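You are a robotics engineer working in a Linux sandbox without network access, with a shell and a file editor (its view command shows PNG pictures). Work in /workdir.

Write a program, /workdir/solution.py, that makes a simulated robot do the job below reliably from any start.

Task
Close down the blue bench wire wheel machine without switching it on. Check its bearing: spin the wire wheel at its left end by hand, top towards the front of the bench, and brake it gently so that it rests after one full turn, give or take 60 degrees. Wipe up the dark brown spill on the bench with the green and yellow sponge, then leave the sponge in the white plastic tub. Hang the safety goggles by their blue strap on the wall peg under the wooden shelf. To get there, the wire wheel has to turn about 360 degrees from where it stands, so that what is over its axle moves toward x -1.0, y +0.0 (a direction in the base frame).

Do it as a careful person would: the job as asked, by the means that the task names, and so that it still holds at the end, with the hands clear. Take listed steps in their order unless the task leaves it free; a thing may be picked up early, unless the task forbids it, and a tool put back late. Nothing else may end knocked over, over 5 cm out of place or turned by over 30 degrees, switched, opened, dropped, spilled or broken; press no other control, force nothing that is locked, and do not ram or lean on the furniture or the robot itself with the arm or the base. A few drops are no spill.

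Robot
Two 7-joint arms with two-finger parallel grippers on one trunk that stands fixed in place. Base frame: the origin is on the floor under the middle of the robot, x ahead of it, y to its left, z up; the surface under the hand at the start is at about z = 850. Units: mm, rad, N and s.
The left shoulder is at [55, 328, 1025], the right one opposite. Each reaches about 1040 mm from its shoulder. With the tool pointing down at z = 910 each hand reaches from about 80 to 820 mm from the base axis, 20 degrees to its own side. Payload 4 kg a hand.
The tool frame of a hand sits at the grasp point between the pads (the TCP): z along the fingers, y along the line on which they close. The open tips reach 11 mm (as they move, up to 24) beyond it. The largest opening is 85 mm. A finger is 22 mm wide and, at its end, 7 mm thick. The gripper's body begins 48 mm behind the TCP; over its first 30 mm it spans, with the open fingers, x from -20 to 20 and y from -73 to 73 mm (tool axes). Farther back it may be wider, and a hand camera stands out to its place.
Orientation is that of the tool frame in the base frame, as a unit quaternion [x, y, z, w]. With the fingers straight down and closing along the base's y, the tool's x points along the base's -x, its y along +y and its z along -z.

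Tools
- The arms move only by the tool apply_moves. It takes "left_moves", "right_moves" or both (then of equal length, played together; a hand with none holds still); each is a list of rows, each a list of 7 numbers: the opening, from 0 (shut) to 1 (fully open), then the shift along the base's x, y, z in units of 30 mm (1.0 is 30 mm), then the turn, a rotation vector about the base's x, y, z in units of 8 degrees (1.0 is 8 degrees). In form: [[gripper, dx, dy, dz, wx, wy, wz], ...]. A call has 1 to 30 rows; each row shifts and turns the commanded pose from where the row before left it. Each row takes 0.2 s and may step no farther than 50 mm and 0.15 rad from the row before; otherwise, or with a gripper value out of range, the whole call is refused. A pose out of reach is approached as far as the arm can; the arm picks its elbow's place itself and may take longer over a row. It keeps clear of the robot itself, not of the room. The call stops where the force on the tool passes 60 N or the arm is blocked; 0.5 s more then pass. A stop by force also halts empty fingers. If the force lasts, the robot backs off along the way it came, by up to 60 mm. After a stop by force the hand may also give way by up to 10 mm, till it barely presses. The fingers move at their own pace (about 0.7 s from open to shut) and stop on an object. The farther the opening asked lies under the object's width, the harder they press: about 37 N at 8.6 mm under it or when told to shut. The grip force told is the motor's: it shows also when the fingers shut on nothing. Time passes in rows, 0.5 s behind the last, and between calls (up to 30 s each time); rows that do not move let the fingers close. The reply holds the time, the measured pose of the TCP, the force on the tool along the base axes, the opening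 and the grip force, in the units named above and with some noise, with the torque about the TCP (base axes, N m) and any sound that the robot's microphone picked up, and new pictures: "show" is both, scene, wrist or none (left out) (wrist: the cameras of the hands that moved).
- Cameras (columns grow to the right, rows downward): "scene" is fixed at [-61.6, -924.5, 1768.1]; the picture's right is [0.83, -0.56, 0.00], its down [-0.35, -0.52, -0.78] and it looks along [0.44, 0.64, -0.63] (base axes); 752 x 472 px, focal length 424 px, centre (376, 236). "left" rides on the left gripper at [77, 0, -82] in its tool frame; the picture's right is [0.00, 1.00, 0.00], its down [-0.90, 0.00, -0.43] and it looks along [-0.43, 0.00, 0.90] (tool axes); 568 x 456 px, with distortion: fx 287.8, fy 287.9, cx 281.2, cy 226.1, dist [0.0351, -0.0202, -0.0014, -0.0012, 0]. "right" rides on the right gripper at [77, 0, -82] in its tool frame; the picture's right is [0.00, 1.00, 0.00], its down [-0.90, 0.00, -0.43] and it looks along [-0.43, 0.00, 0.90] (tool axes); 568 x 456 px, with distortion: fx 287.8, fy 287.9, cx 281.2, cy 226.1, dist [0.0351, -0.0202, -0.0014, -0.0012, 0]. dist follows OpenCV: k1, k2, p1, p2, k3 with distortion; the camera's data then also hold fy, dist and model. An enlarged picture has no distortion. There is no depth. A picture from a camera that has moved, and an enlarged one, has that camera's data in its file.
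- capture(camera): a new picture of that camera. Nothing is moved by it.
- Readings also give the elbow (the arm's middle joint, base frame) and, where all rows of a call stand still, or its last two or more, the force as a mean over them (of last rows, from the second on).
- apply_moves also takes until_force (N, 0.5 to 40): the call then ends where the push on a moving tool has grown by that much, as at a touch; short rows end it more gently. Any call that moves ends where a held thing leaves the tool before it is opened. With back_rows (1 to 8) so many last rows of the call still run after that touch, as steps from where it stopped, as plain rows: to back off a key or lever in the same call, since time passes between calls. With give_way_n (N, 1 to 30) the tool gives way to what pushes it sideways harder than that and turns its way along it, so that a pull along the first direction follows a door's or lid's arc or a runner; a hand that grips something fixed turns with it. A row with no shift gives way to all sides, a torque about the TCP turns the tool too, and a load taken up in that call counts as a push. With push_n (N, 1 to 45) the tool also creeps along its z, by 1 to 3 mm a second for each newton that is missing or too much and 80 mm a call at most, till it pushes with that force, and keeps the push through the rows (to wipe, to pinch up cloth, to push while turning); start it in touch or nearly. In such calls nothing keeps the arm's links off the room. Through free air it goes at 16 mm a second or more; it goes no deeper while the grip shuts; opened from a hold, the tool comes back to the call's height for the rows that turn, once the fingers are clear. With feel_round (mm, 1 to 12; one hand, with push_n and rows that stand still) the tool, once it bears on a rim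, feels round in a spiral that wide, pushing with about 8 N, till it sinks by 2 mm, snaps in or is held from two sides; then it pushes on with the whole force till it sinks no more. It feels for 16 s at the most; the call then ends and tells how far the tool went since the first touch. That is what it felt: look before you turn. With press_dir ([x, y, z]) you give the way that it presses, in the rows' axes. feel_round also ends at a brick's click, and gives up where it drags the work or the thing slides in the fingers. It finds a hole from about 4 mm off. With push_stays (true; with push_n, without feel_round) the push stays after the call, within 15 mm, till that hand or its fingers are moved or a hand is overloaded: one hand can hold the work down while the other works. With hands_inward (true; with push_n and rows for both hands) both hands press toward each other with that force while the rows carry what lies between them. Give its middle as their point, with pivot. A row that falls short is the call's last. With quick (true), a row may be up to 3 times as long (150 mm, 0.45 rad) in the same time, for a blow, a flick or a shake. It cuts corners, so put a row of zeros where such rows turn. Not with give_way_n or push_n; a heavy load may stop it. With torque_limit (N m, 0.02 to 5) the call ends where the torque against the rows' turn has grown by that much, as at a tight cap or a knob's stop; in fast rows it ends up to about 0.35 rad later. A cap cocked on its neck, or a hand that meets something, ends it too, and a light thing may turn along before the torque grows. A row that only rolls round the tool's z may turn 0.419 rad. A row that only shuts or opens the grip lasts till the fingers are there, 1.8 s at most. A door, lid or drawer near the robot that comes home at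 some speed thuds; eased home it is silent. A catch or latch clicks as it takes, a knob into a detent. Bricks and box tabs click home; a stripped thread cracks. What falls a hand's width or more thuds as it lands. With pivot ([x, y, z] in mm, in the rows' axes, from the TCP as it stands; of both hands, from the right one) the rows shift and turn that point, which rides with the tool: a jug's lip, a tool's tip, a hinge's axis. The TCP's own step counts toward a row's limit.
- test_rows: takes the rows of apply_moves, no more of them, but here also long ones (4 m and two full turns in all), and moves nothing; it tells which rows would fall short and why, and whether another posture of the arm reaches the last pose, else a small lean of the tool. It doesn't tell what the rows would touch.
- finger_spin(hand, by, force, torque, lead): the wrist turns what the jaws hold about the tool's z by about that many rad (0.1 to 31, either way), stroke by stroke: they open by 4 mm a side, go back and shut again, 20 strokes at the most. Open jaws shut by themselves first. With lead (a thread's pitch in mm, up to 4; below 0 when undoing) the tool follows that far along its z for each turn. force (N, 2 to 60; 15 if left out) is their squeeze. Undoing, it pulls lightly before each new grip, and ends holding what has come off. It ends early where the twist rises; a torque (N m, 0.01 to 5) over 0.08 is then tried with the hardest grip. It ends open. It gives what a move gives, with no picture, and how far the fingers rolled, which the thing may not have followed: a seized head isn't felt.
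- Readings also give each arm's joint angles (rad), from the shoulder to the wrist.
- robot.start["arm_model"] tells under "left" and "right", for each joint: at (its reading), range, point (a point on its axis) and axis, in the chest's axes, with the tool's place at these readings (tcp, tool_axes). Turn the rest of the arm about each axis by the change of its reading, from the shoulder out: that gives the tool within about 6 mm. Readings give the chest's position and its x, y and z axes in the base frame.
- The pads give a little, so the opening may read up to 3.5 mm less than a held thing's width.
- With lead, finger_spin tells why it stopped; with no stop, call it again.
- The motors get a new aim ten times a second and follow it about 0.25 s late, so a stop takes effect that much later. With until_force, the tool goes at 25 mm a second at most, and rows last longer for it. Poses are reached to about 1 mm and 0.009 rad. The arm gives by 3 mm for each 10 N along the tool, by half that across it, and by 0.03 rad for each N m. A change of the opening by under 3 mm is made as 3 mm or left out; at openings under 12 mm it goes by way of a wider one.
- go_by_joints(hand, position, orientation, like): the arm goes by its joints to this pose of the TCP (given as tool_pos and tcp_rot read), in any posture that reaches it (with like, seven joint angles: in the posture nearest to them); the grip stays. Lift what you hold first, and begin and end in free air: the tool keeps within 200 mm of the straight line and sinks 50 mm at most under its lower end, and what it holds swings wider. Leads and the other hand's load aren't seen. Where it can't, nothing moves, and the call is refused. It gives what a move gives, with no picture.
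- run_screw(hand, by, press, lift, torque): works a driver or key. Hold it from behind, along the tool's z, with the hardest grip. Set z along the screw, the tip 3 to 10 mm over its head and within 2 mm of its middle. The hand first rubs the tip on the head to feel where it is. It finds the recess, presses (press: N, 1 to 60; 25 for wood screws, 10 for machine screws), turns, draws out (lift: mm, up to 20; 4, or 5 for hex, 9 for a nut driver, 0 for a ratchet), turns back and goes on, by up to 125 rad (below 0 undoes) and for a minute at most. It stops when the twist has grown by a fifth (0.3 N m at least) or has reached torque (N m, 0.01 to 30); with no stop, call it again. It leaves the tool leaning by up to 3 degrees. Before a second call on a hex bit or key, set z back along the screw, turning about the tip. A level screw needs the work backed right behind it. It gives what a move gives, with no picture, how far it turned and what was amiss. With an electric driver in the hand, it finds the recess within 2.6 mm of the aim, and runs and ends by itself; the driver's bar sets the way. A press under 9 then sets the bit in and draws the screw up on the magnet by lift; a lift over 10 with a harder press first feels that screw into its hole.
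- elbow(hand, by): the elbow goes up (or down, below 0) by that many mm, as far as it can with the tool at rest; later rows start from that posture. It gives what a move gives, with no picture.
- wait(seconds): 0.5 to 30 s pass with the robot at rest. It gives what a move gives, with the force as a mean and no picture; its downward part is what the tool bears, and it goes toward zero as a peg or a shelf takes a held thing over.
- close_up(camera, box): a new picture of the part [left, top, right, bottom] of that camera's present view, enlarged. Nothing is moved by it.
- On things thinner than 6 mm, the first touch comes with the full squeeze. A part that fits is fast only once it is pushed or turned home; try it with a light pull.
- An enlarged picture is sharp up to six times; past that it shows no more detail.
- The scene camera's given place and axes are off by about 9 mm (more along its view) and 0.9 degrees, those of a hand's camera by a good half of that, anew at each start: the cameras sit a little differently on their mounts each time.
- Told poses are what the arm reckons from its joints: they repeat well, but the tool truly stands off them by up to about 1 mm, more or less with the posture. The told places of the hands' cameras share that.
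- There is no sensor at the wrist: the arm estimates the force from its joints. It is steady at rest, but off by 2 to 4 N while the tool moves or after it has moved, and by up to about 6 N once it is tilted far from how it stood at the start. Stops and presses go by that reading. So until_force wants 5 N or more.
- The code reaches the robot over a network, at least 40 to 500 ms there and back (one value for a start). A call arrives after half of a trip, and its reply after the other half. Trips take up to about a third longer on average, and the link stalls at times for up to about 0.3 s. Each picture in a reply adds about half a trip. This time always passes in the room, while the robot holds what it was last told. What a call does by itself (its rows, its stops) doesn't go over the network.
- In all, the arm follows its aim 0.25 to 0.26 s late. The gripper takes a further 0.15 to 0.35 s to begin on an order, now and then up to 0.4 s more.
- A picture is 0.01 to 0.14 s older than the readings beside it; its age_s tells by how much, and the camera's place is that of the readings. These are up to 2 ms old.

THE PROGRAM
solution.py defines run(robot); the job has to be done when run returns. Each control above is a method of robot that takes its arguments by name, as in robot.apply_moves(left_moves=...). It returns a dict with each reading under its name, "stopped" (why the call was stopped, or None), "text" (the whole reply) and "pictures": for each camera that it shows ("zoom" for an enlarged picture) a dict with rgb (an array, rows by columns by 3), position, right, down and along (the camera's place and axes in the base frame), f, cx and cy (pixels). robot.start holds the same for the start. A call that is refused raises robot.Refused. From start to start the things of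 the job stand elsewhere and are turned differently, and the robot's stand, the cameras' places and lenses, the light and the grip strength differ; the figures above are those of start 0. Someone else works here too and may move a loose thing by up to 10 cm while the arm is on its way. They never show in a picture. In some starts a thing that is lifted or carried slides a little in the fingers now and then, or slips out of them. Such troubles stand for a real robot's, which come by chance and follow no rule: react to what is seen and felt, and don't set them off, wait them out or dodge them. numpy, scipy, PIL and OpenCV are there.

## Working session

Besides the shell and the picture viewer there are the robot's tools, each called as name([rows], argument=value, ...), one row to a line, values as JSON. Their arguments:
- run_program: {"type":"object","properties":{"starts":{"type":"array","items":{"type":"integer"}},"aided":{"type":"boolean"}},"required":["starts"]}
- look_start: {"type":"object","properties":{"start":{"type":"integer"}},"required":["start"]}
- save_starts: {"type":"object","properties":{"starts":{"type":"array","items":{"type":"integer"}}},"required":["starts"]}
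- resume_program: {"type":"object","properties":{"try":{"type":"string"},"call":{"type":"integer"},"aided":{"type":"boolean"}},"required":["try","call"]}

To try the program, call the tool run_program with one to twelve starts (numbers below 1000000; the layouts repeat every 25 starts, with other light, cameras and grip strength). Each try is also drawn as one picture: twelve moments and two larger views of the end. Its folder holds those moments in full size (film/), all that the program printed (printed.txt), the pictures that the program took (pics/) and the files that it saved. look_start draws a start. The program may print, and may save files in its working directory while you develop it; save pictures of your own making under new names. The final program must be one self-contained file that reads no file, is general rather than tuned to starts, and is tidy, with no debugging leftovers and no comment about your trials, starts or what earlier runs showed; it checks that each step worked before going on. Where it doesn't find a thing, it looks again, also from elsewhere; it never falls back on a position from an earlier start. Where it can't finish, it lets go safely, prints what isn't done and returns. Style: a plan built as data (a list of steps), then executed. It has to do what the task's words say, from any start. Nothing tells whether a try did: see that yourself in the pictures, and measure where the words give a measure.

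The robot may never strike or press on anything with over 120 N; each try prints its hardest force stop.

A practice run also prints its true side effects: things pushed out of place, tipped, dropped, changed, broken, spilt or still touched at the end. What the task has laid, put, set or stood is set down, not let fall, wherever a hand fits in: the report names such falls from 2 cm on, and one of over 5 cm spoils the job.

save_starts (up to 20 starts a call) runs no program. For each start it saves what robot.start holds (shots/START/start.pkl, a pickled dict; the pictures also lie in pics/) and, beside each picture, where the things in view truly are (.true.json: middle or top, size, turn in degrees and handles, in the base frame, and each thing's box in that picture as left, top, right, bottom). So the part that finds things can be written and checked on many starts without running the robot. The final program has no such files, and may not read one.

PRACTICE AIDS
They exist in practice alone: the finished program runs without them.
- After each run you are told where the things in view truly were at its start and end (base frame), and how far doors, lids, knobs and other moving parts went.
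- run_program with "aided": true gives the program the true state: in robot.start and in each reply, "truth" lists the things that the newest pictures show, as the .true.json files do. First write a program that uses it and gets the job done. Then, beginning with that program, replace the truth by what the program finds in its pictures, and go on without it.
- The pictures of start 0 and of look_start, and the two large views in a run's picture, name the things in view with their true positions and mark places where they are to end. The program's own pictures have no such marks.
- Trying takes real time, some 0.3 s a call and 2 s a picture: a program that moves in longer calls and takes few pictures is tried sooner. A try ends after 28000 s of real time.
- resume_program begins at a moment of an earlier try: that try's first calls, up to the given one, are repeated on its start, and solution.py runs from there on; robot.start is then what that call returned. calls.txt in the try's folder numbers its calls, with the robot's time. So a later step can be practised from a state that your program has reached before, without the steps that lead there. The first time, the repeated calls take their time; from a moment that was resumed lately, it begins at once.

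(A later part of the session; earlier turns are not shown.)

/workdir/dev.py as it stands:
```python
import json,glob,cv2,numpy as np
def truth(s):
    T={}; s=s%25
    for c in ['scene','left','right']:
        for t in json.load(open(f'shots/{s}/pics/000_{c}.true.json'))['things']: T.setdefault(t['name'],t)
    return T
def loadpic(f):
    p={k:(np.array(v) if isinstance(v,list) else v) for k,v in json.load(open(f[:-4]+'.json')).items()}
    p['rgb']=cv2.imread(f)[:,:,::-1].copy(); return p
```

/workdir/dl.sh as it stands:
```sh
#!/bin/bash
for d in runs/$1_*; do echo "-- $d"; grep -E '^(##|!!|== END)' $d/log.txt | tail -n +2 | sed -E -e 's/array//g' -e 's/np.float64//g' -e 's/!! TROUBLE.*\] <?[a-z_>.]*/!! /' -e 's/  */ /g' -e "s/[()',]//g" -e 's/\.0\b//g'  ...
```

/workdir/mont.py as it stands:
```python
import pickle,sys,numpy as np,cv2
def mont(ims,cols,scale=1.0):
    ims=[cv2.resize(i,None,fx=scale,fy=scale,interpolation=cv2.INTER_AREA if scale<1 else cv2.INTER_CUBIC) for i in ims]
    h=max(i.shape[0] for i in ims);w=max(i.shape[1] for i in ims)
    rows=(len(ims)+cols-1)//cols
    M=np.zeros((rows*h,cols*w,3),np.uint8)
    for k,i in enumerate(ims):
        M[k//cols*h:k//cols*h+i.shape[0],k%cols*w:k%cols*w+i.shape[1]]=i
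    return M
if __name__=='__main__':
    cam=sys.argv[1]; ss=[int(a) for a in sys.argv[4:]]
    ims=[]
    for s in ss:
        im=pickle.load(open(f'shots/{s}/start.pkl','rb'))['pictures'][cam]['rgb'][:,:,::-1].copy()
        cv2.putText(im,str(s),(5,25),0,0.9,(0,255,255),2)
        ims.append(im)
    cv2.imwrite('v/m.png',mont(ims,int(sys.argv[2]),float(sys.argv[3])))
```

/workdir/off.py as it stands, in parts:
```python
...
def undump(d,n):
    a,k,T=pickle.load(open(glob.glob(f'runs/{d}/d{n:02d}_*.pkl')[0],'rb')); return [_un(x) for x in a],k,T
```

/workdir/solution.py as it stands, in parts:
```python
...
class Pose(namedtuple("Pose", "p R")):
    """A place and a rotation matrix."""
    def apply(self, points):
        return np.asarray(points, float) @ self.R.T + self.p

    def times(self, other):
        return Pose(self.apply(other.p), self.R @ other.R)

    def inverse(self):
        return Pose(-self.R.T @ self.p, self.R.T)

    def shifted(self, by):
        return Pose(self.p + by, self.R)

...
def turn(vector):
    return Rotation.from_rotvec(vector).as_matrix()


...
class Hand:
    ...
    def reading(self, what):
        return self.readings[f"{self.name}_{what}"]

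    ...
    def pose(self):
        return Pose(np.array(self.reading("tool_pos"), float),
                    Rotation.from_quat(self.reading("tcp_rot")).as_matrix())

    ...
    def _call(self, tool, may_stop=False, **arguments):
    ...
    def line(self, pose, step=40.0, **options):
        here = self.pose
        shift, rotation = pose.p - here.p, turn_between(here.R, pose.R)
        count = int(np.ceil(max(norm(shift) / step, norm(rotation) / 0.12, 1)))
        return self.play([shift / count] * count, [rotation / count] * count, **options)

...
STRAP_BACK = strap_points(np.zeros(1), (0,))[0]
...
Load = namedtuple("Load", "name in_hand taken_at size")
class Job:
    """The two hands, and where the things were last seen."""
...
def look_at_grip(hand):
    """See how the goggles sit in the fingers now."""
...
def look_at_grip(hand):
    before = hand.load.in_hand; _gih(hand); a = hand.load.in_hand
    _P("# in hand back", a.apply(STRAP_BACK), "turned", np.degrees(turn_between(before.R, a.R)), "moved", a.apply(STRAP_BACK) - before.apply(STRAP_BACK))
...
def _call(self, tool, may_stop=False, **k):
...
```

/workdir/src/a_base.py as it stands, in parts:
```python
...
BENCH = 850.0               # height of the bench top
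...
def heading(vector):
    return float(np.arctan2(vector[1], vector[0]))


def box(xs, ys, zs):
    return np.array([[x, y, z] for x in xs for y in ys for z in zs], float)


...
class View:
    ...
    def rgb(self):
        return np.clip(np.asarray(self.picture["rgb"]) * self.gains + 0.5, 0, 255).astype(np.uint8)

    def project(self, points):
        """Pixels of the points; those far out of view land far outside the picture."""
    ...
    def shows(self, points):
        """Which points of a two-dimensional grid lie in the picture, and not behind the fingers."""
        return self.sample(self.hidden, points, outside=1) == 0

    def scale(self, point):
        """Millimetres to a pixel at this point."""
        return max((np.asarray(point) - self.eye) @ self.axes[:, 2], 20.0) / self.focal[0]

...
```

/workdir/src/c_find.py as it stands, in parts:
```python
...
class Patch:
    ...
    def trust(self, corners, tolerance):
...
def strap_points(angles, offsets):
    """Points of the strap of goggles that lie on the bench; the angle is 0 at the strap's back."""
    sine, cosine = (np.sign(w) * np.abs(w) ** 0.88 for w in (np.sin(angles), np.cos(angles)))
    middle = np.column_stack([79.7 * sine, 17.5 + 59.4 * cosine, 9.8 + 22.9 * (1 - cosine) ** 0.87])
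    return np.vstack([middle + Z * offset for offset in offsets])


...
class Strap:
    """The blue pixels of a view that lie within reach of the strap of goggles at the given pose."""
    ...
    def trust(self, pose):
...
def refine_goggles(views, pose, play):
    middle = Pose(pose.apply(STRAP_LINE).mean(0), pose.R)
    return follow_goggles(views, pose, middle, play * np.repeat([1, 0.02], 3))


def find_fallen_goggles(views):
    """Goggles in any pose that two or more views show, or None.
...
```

run_program(starts=[1002,1017], aided=true)

```text
start 1002: the program ran to its end; ended at 1512 s after 601 calls; force stops 0; side effects: goggles on the floor; goggles was dropped, not set down; sponge was laid on the spill, not wiped over it; picture: runs/040_start1002/film.png
truly, at the start (base frame, mm): wire wheel middle [800.0, -48.0, 980.0], turned to 0.0 degrees (shut 0.0, open 360.0); sponge middle [367.0, 151.0, 866.0]; plastic tub middle [404.0, 359.0, 873.0], turned 157.0 degrees; safety goggles middle [562.0, -274.0, 887.0], turned 56.0 degrees; wall peg top [960.0, 0.0, 1304.0], turned -90.0 degrees; tape measure middle [630.0, 263.0, 883.0], turned -70.0 degrees; hammer middle [630.0, 543.0, 866.0], turned -86.0 degrees; steel bar middle [590.0, 80.0, 856.0], turned -90.0 degrees
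truly, at the end (base frame, mm): wire wheel middle [800.0, -48.0, 980.0], turned to 0.0 degrees (shut 0.0, open 360.0); sponge middle [367.0, 151.0, 866.0]; plastic tub middle [404.0, 359.0, 873.0], turned 157.0 degrees; safety goggles middle [-490.0, -528.0, 37.0], turned 71.0 degrees; wall peg top [960.0, 0.0, 1304.0], turned -90.0 degrees
truly, parts that move: wire wheel turns from 0 (shut) to 360 (open) degrees: 0 at the start, 0 to 0 on the way, 0 at the end; wire wheel switch turns from 0 (shut) to 35 (open) degrees: -0 at the start, -0 to -0 on the way, -0 at the end
Could not yet hang the goggles on the peg: the goggles left the right hand.
Could not yet hang the goggles on the peg: the goggles left the right hand.
Could not yet hang the goggles on the peg: the strap is out of reach.
Could not yet hang the goggles on the peg: the strap is out of reach.
Could not yet hang the goggles on the peg: the goggles left the right hand.
While backing off: the right hand was stopped: stopped in row 1 (right hand): the held thing left the tool; the commanded pose is now the measured one.
Could not yet hang the goggles on the peg: the goggles left the right hand.
Could not yet hang the goggles on the peg: the strap is out of reach.
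Could not yet hang the goggles on the peg: the strap is out of reach.
Could not yet hang the goggles on the peg: the strap is out of reach.
Could not yet hang the goggles on the peg: the strap is out of reach.
Could not yet hang the goggles on the peg: the goggles left the right hand.
Could not yet hang the goggles on the peg: the strap is out of reach.
Could not yet hang the goggles on the peg: the strap is out of reach.
Could not yet hang the goggles on the peg: the strap is out of reach.
Not done: hang the goggles on the peg.

start 1017: the program ran to its end; ended at 1090 s after 468 calls; force stops 0; side effects: sponge was laid on the spill, not wiped over it; picture: runs/040_start1017/film.png
truly, at the start (base frame, mm): wire wheel middle [650.0, -198.0, 980.0], turned to 0.0 degrees (shut 0.0, open 360.0); sponge middle [307.0, -41.0, 866.0]; plastic tub middle [223.0, 206.0, 873.0], turned 49.0 degrees; safety goggles middle [543.0, -498.0, 887.0], turned -104.0 degrees; hammer middle [453.0, 430.0, 866.0], turned -86.0 degrees; wire wheel switch middle [567.0, -288.0, 885.0], turned to -0.0 degrees (shut 0.0, open 35.0); tape measure middle [453.0, 150.0, 883.0], turned -70.0 degrees; pliers middle [565.0, 248.0, 858.0], turned -85.0 degrees; cross screwdriver middle [553.0, 490.0, 865.0], turned -82.0 degrees; steel bar middle [440.0, -70.0, 856.0], turned -90.0 degrees; flat screwdriver middle [613.0, 490.0, 865.0], turned -93.0 degrees; steel bar middle [490.0, -70.0, 856.0], turned -87.0 degrees; sanding block middle [453.0, 650.0, 865.0], turned -10.0 degrees; wire brush middle [683.0, 500.0, 870.0], turned -88.0 degrees; wing nut middle [607.0, 52.0, 874.0], turned -157.0 degrees
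truly, at the end (base frame, mm): wire wheel middle [650.0, -198.0, 980.0], turned to 0.0 degrees (shut 0.0, open 360.0); sponge middle [307.0, -41.0, 866.0]; plastic tub middle [223.0, 206.0, 873.0], turned 49.0 degrees; safety goggles middle [210.0, -400.0, 869.0], turned -100.0 degrees; hammer middle [453.0, 430.0, 866.0], turned -86.0 degrees; sanding block middle [453.0, 650.0, 865.0], turned -10.0 degrees; cross screwdriver middle [553.0, 490.0, 865.0], turned -82.0 degrees
truly, parts that move: wire wheel turns from 0 (shut) to 360 (open) degrees: 0 at the start, 0 to 0 on the way, 0 at the end; wire wheel switch turns from 0 (shut) to 35 (open) degrees: -0 at the start, -0 to -0 on the way, -0 at the end
Could not yet hang the goggles on the peg: the goggles left the right hand.
Could not yet hang the goggles on the peg: the goggles left the right hand.
Could not yet hang the goggles on the peg: the strap is out of reach.
Could not yet hang the goggles on the peg: the strap is out of reach.
Could not yet hang the goggles on the peg: the strap is out of reach.
Could not yet hang the goggles on the peg: the strap is out of reach.
Could not yet hang the goggles on the peg: the strap is out of reach.
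Could not yet hang the goggles on the peg: the strap is out of reach.
Could not yet hang the goggles on the peg: the strap is out of reach.
Could not yet hang the goggles on the peg: the strap is out of reach.
Could not yet hang the goggles on the peg: the strap is out of reach.
Could not yet hang the goggles on the peg: the strap is out of reach.
Could not yet hang the goggles on the peg: the strap is out of reach.
Could not yet hang the goggles on the peg: the strap is out of reach.
Not done: hang the goggles on the peg.
```

```bash
cd /workdir && ./dl.sh 040 | uniq | cut -c1-170 | head -70
```

```text
-- runs/040_start1002
## FALLEN 15 8 24s [ 466.3 -201.7 887.3] from hub [-331.7 -150.5] top [ 2. 2. 100.] 2.57 TRUE [466 -201 887] 64 1 [849 926]
## DROP at [-247.2 -78.2 217.3] tilt 35
## FALLEN 31 8 25s [ 387.5 -234.3 869.3] from hub [-410.5 -183. ] top [-3. 10. 99.] 2.16 TRUE [392 -235 869] -98 154 [798 939]
## PINCH None
!! Trouble: the strap is out of reach
## FALLEN 45 8 23s [ 388.5 -233.8 870.3] from hub [-409.5 -182.6] top [-4. 12. 99.] 2.18 TRUE [392 -235 869] -98 154 [798 939]
## PINCH None
!! Trouble: the strap is out of reach
## FALLEN 59 8 20s [ 388.5 -233.8 869.7] from hub [-409.5 -182.5] top [-5. 12. 99.] 2.18 TRUE [392 -235 869] -98 154 [798 939]
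## PINCH [-78.7 34.3 39.6] [ 24.2 -6.2 -96.8]
## FALLEN 74 8 21s [ 593.1 -179.1 866. ] from hub [-204.9 -127.8] top [-4. 28. 96.] 2.19 TRUE [595 -179 869] -89 154 [798 939]
## PINCH [-78.7 34.3 39.6] [ 8.9 -4.1 -99.5]
## LAID [ 567.8 -161. 850. ] [ 36. 1.3 -93.3]
## DROP at [-263.3 -182.9 180.7] tilt 0
## FALLEN 92 8 24s [ 421.8 -265.9 872.2] from hub [-376.2 -214.6] top [ -2. 9. 100.] 2.22 TRUE [426 -266 869] -86 154 [798 939]
## PINCH None
!! Trouble: the strap is out of reach
## FALLEN 106 8 20s [ 422.1 -266.1 871.6] from hub [-375.9 -214.8] top [ -1. 9. 100.] 2.22 TRUE [426 -266 869] -86 154 [798 939]
## PINCH None
!! Trouble: the strap is out of reach
## FALLEN 120 8 23s [ 422.1 -266.  871.7] from hub [-375.9 -214.8] top [ -2. 9. 100.] 2.26 TRUE [426 -266 869] -86 154 [798 939]
## PINCH None
!! Trouble: the strap is out of reach
## FALLEN 134 8 25s [ 422.5 -266.1 870.9] from hub [-375.5 -214.9] top [-0. 11. 99.] 2.24 TRUE [426 -266 869] -86 154 [798 939]
## PINCH None
!! Trouble: the strap is out of reach
## FALLEN 148 8 21s [ 422.2 -264.7 872.2] from hub [-375.8 -213.4] top [-5. 9. 99.] 2.23 TRUE [426 -266 869] -86 154 [798 939]
## PINCH [-78.7 34.3 39.6] [ 27.9 -0.3 -96. ]
## LAID [ 569.4 -161.8 850. ] [ 35.9 0.1 -93.3]
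## DROP at [-124.5 32.9 293.8] tilt 80
## FALLEN 164 8 11s None TRUE [-490 -528 37] 71 1 [-1 76]
## FALLEN 178 16 24s [736.5 434.2 869.3] from hub [-61.5 485.5] top [76. -7. 65.] 1.55 TRUE [-490 -528 37] 71 1 [-1 76]
## PINCH None
!! Trouble: the strap is out of reach
## FALLEN 191 8 12s None TRUE [-490 -528 37] 71 1 [-1 76]
## FALLEN 205 16 22s [736.6 433.6 867.8] from hub [-61.4 484.9] top [74. -8. 66.] 1.61 TRUE [-490 -528 37] 71 1 [-1 76]
## PINCH None
!! Trouble: the strap is out of reach
## FALLEN 218 8 13s None TRUE [-490 -528 37] 71 1 [-1 76]
## FALLEN 232 16 26s [736.9 433.9 869.5] from hub [-61.1 485.2] top [75. -6. 66.] 1.58 TRUE [-490 -528 37] 71 1 [-1 76]
## PINCH None
!! Trouble: the strap is out of reach
== END False turn 0 peg [ 961. 0.5 1304.1]
-- runs/040_start1017
## DROP at [-199.1 -184.5 -21.5] tilt 0
## FALLEN 16 8 22s [ 432.7 -373.2 885.7] from hub [-217.5 -173.3] top [ 2. 3. 100.] 2.37 TRUE [432 -374 887] -127 1 [849 926]
## DROP at [-232.9 -190.6 179.1] tilt 0
## FALLEN 32 8 15s [ 203.6 -400.2 871.9] from hub [-446.6 -200.3] top [ -0. 9. 100.] 1.65 TRUE [210 -400 869] -100 154 [798 939]
## PINCH None
!! Trouble: the strap is out of reach
## FALLEN 46 8 12s [ 203.5 -399.8 871.5] from hub [-446.7 -199.9] top [ -1. 9. 100.] 1.64 TRUE [210 -400 869] -100 154 [798 939]
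## PINCH None
!! Trouble: the strap is out of reach
## FALLEN 60 8 20s [ 202.3 -399.4 871.1] from hub [-447.9 -199.5] top [ -1. 8. 100.] 1.66 TRUE [210 -400 869] -100 154 [798 939]
## PINCH None
!! Trouble: the strap is out of reach
## FALLEN 74 8 12s [ 203.7 -400.  870.1] from hub [-446.5 -200.1] top [-2. 11. 99.] 1.65 TRUE [210 -400 869] -100 154 [798 939]
## PINCH None
!! Trouble: the strap is out of reach
## FALLEN 88 8 17s [ 203.2 -399.2 870.1] from hub [-447.  -199.3] top [-3. 10. 99.] 1.65 TRUE [210 -400 869] -100 154 [798 939]
## PINCH None
!! Trouble: the strap is out of reach
## FALLEN 102 8 12s [ 204.2 -399.5 871.6] from hub [-446.  -199.6] top [-2. 10. 99.] 1.65 TRUE [210 -400 869] -100 154 [798 939]
## PINCH None
!! Trouble: the strap is out of reach
## FALLEN 116 8 20s [ 203.2 -399.3 870.6] from hub [-447.  -199.4] top [ -2. 9. 100.] 1.64 TRUE [210 -400 869] -100 154 [798 939]
## PINCH None
!! Trouble: the strap is out of reach
## FALLEN 130 8 16s [ 203.6 -399.9 872.3] from hub [-446.6 -200. ] top [ -1. 8. 100.] 1.67 TRUE [210 -400 869] -100 154 [798 939]
```

```bash
cd /workdir && f=runs/040_start1002/log.txt; grep -n "left the" $f | cut -c1-60; for n in $(grep -n "held thing left" $f | cut -d: -f1); do echo ...; sed -n "$((n-5)),$((n+1))p" $f | sed -e 's/  */ /g' -e 's/q \[.*\] //' | cut -c1-175; done | head -60
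```

```text
63: 44 t110 ap r [ 490.2 -184.  1080.1] F [-0.3 -0.2  1.3] w
64:!! TROUBLE [('carry_out', 1579), ('hang_goggles', 1519), 
146:!! TROUBLE [('carry_out', 1579), ('hang_goggles', 1519),
344: 196 t507 ap r [ 537.9 -237.9  968.2] F [-1.2 -0.2  0.6]
345:!! TROUBLE [('carry_out', 1579), ('hang_goggles', 1513),
346: 197 t507 ap r [ 537.2 -238.   997.5] F [-0.7 -0.8  0.1]
448:!! TROUBLE [('carry_out', 1579), ('hang_goggles', 1519),
798:!! TROUBLE [('carry_out', 1579), ('hang_goggles', 1519),
...
 42 t108 ap r [ 490.5 -182.9 957.1] F [-1.5 1.2 -0.2] w 4.3 g 22.1 
 43 capture {'camera': 'right'}
# dump 2
# follow_goggles [ 573.5 -166.3 927.9] yaw 52 trust 0.63 None
# in hand back [61.6 27.6 14.8] turned [1.8 3.2 1.4] moved [-0.7 0.7 -2.1]
 44 t110 ap r [ 490.2 -184. 1080.1] F [-0.3 -0.2 1.3] w 0.0 g 20.0 stopped in row 4 (right hand): the held thing left the tool; the commanded pose is now the measured one
!! TROUBLE [('carry_out', 1579), ('hang_goggles', 1519), ('travel', 513), ('rise', 507), ('line', 453), ('play', 443), ('_call', 1686), ('_call', 423)] <run_path>.Trouble: the
...
# follow_goggles [ 389.6 -237.4 845.8] yaw 85 trust 0.75 None
 192 t501 ap r [ 350.6 -308.9 881. ] F [-1.7 0.9 1.5] w 32.4 g 0.0 {'until_force': 8.0} 
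 193 t502 ap r [ 350.7 -308.8 881.2] F [-1.4 0.2 1.4] w 6.0 g 24.3 
 194 t503 ap r [ 333.8 -312.2 968.1] F [-0.8 -1.7 0.3] w 6.0 g 24.4 
 195 t504 ap r [ 350.6 -309.6 966.7] F [-1.5 0.7 0. ] w 6.0 g 24.3 
 196 t507 ap r [ 537.9 -237.9 968.2] F [-1.2 -0.2 0.6] w 0.0 g 18.2 stopped in row 6 (right hand): the held thing left the tool; the commanded pose is now the measured one
!! TROUBLE [('carry_out', 1579), ('hang_goggles', 1513), ('recover_goggles', 1503), ('pinch_strap', 1424), ('withdraw', 462), ('line', 453), ('play', 443), ('_call', 1686), ('
...
 193 t502 ap r [ 350.7 -308.8 881.2] F [-1.4 0.2 1.4] w 6.0 g 24.3 
 194 t503 ap r [ 333.8 -312.2 968.1] F [-0.8 -1.7 0.3] w 6.0 g 24.4 
 195 t504 ap r [ 350.6 -309.6 966.7] F [-1.5 0.7 0. ] w 6.0 g 24.3 
 196 t507 ap r [ 537.9 -237.9 968.2] F [-1.2 -0.2 0.6] w 0.0 g 18.2 stopped in row 6 (right hand): the held thing left the tool; the commanded pose is now the measured one
!! TROUBLE [('carry_out', 1579), ('hang_goggles', 1513), ('recover_goggles', 1503), ('pinch_strap', 1424), ('withdraw', 462), ('line', 453), ('play', 443), ('_call', 1686), ('
 197 t507 ap r [ 537.2 -238. 997.5] F [-0.7 -0.8 0.1] w 0.0 g 17.6 stopped in row 1 (right hand): the held thing left the tool; the commanded pose is now the measured one
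 198 t509 ap r [ 536.9 -237.8 1230. ] F [-0.6 0. 0.2] w 0.0 g 17.7 
```

```bash
cd /workdir && grep -m1 -A1 find_mount runs/040_start1002/log.txt; cat > probe2.py <<'E'

np.set_printoptions(precision=1, suppress=True, linewidth=200)
def run(robot):
    job = Job(robot); h = job.right; h.asked = 0
    h.mount = np.array([-1.6, 1.9, -11.8, 0, 0, 0]) * 0
    g = Pose(np.array([573.5, -166.3, 927.9]), turn(Z * np.radians(52)))
    h.load = Load("goggles", h.pose.inverse().times(g), h.pose, (0, 14, 0))
    out = []
    def see(tag):
        look_at_grip(h); out.append(f"{tag} {h.load.in_hand.apply(STRAP_BACK)} w{h.reading('gripper_width')}")
    try:
        see("0"); see("0")
        for i in range(4):
            h._call("wait", seconds=5); see("rest")
        for step in (8, 8, 20, 20, 40, 40, 40):
            p = h.pose
            h.line(p.shifted(120 * Z), step); h.line(p, step); see(f"z{step}")
        for step in (8, 20, 40, 40):
            p = h.pose
            h.line(p.shifted(-120 * Y), step); h.line(p, step); see(f"y{step}")
    except Trouble as t:
        out.append(str(t))
    print(" | ".join(out))
E
cat src/*.py probe2.py > solution.py
```

```text
# find_mount  (array([ -1.6,   1.5, -12.3]), array([-0.1,  0.7, -0.2]))
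# find_gains  [101.5 100.   98.1]
```

resume_program(try="040_start1002", call=42, aided=true)

```text
start 1002: the program ran to its end; ended at 135 s after 11 calls; force stops 0; side effects: sponge was laid on the spill, not wiped over it; picture: runs/041_start1002/film.png
truly, at the start (base frame, mm): wire wheel middle [800.0, -48.0, 980.0], turned to 0.0 degrees (shut 0.0, open 360.0); sponge middle [367.0, 151.0, 866.0]; plastic tub middle [404.0, 359.0, 873.0], turned 157.0 degrees; safety goggles middle [562.0, -274.0, 887.0], turned 56.0 degrees; wall peg top [960.0, 0.0, 1304.0], turned -90.0 degrees; tape measure middle [630.0, 263.0, 883.0], turned -70.0 degrees; hammer middle [630.0, 543.0, 866.0], turned -86.0 degrees; steel bar middle [590.0, 80.0, 856.0], turned -90.0 degrees
truly, at the end (base frame, mm): wire wheel middle [800.0, -48.0, 980.0], turned to 0.0 degrees (shut 0.0, open 360.0); sponge middle [367.0, 151.0, 866.0]; plastic tub middle [404.0, 359.0, 873.0], turned 157.0 degrees; safety goggles middle [488.0, -212.0, 887.0], turned 74.0 degrees; wall peg top [960.0, 0.0, 1304.0], turned -90.0 degrees; wire wheel switch middle [717.0, -138.0, 885.0], turned to -0.0 degrees (shut 0.0, open 35.0); steel bar middle [590.0, 80.0, 856.0], turned -90.0 degrees; steel bar middle [640.0, 80.0, 856.0], turned -87.0 degrees; washer middle [772.0, 111.0, 865.0], turned 128.0 degrees; nut middle [800.0, 97.0, 868.0], turned 139.0 degrees; nut middle [765.0, 141.0, 868.0], turned -121.0 degrees
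truly, parts that move: wire wheel turns from 0 (shut) to 360 (open) degrees: 0 at the start, 0 to 0 on the way, 0 at the end; wire wheel switch turns from 0 (shut) to 35 (open) degrees: -0 at the start, -0 to -0 on the way, -0 at the end
0 [60.  28.6 21.2] w4.3 | 0 [60.1 29.5 22.6] w4.3 | rest [60.  29.2 22.5] w4.3 | rest [60.1 29.1 21.8] w4.3 | rest [59.8 29.1 22.7] w4.3 | rest [60.5 29.7 23.3] w4.3 | the goggles left the right hand
```

```bash
cd /workdir && cat > fv.py <<'E'
"""fv.py run:n ... : fallen goggles overlay"""
from off import *
from mont import mont
import sys
ims=[]
for a in sys.argv[1:]:
    d,n=a.split(':'); (views,),k,T=undump(d,int(n)); s=find_fallen_goggles(views)
    t=T['safety goggles']; c=np.array(t['centre']) if s is None else s.pose.apply([0,0,37])
    if s:
        st=[Strap(v,s.pose,22) for v in views]
        print(a,s.pose.apply([0,0,37]),(100*s.pose.R[2]).round(),round(s.trust,2),t['centre'],[round(x.trust(s.pose),2) for x in st if len(x.pixels)>=30],'z at 0,.9,1.4',s.pose.apply(strap_points(np.array([0,.9,-.9,1.4,-1.4]),(0,)))[:,2]-BENCH)
    vs=sorted(views,key=lambda v:-v.shows((c+box((-70,0,70),(-70,0,70),(0,)))[None]).sum())[:3]
    for v in vs:
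        px=v.project(c); r=int(115/v.scale(c)); K=330/(2*r)
        im=cv2.copyMakeBorder(v.rgb[:,:,::-1],400,400,400,400,0)[int(px[1])+400-r:int(px[1])+400+r,int(px[0])+400-r:int(px[0])+400+r]
        im=cv2.resize(im,(330,330),interpolation=cv2.INTER_CUBIC)
        if s:
            for u in v.project(s.pose.apply(strap_points(np.linspace(-1.95,1.95,30),(-9,9)))): cv2.circle(im,tuple(np.int32((u-np.int32(px)+r+0.5)*K).tolist()),1,(0,255,255),-1)
        ims.append(im)
cv2.imwrite('v/m.png',mont(ims,6 if len(ims)>3 else 3))
E
python fv.py 040_start1002:31 040_start1002:92 040_start1002:74 040_start1002:178
```

```text
040_start1002:31 [ 387.5 -234.3  869.3] [-3. 10. 99.] 2.16 [392.0, -235.0, 869.0] [0.9, 0.94, 0.9, 0.44, 0.59, 0.89, 0.9] z at 0,.9,1.4 [ 0.2  5.   9.1 11.4 16.4]
040_start1002:92 [ 421.8 -265.9  872.2] [ -2.   9. 100.] 2.22 [426.0, -266.0, 869.0] [0.9, 0.92, 0.9, 0.47, 0.75, 0.91, 0.92] z at 0,.9,1.4 [ 2.   7.9 10.3 14.8 17.8]
040_start1002:74 [ 593.1 -179.1  866. ] [-4. 28. 96.] 2.19 [595.0, -179.0, 869.0] [0.82, 0.75, 0.9, 0.95, 0.99, 0.92] z at 0,.9,1.4 [11.2 11.5 16.8 12.9 19.3]
040_start1002:178 [736.5 434.2 869.3] [76. -7. 65.] 1.55 [-490.0, -528.0, 37.0] [0.58, 0.8, 0.47, 0.78, 0.78] z at 0,.9,1.4 [ -3.4  52.4 -44.8  71.3 -47.7]
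```

View /workdir/v/m.png

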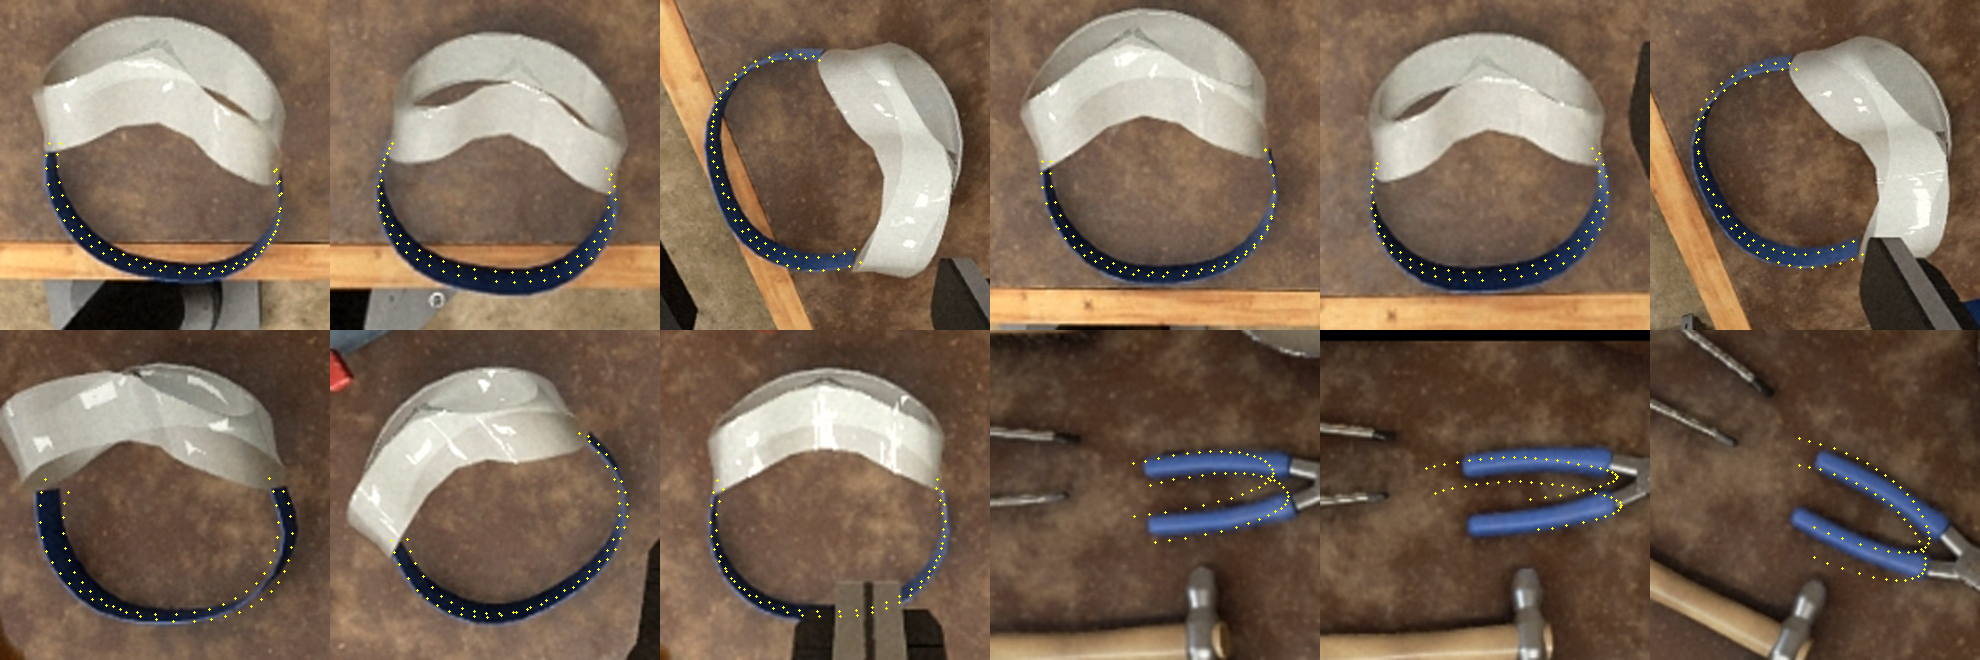

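```bash
cd /workdir && cat > g7.py <<'E'
from off import *
for d,n in (('040_start1002',31),('040_start1002',92),('040_start1002',74),('040_start1017',32)):
    (views,),k,T=undump(d,n); t=T['safety goggles']; c=np.array(t['centre'],float)
    best=None
    for yaw in (t['yaw'],t['yaw']+180):
        R=turn(Z*np.radians(yaw))@turn(-X*np.radians(26))@turn(Y*np.pi)
        p=Pose(c-R@[0,0,37],R)
        s=refine_goggles(views,refine_goggles(views,p,10.).pose,4.)
        if best is None or s.trust>best.trust: best=s
    s=best; print(d,n,s.pose.apply([0,0,37]),c,s.pose.p[2]-BENCH,(100*s.pose.R[2]).round(),round(s.trust,2),s.pose.apply(strap_points(np.array([0,.9,-.9,1.4,-1.4]),(0,)))[:,2]-BENCH, np.degrees(heading(s.pose.R[:,1])), t['yaw'])
E
python g7.py
```

```text
040_start1002 31 [ 390.1 -234.6  870.6] [ 392. -235.  869.] 53.37936717222192 [  2. -46. -89.] 2.31 [ 9.  11.9  8.9 16.1 12.4] 172.530288277783 -98.0
040_start1002 92 [ 424.5 -265.3  872.1] [ 426. -266.  869.] 54.6237823625039 [  2. -48. -88.] 2.49 [ 9.2 12.3  9.7 16.9 13.7] -175.27688244424067 -86.0
040_start1002 74 [ 592.7 -178.8  873. ] [ 595. -179.  869.] 55.34857168626104 [  2. -49. -87.] 2.31 [ 9.4 12.9 10.  17.7 14.1] -177.8044001778342 -89.0
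040_start1017 32 [ 207.2 -398.8  874.5] [ 210. -400.  869.] 56.339666203661636 [  3. -51. -86.] 1.74 [ 8.7 13.2  9.5 18.9 14.3] 171.63264814440987 -100.0
```

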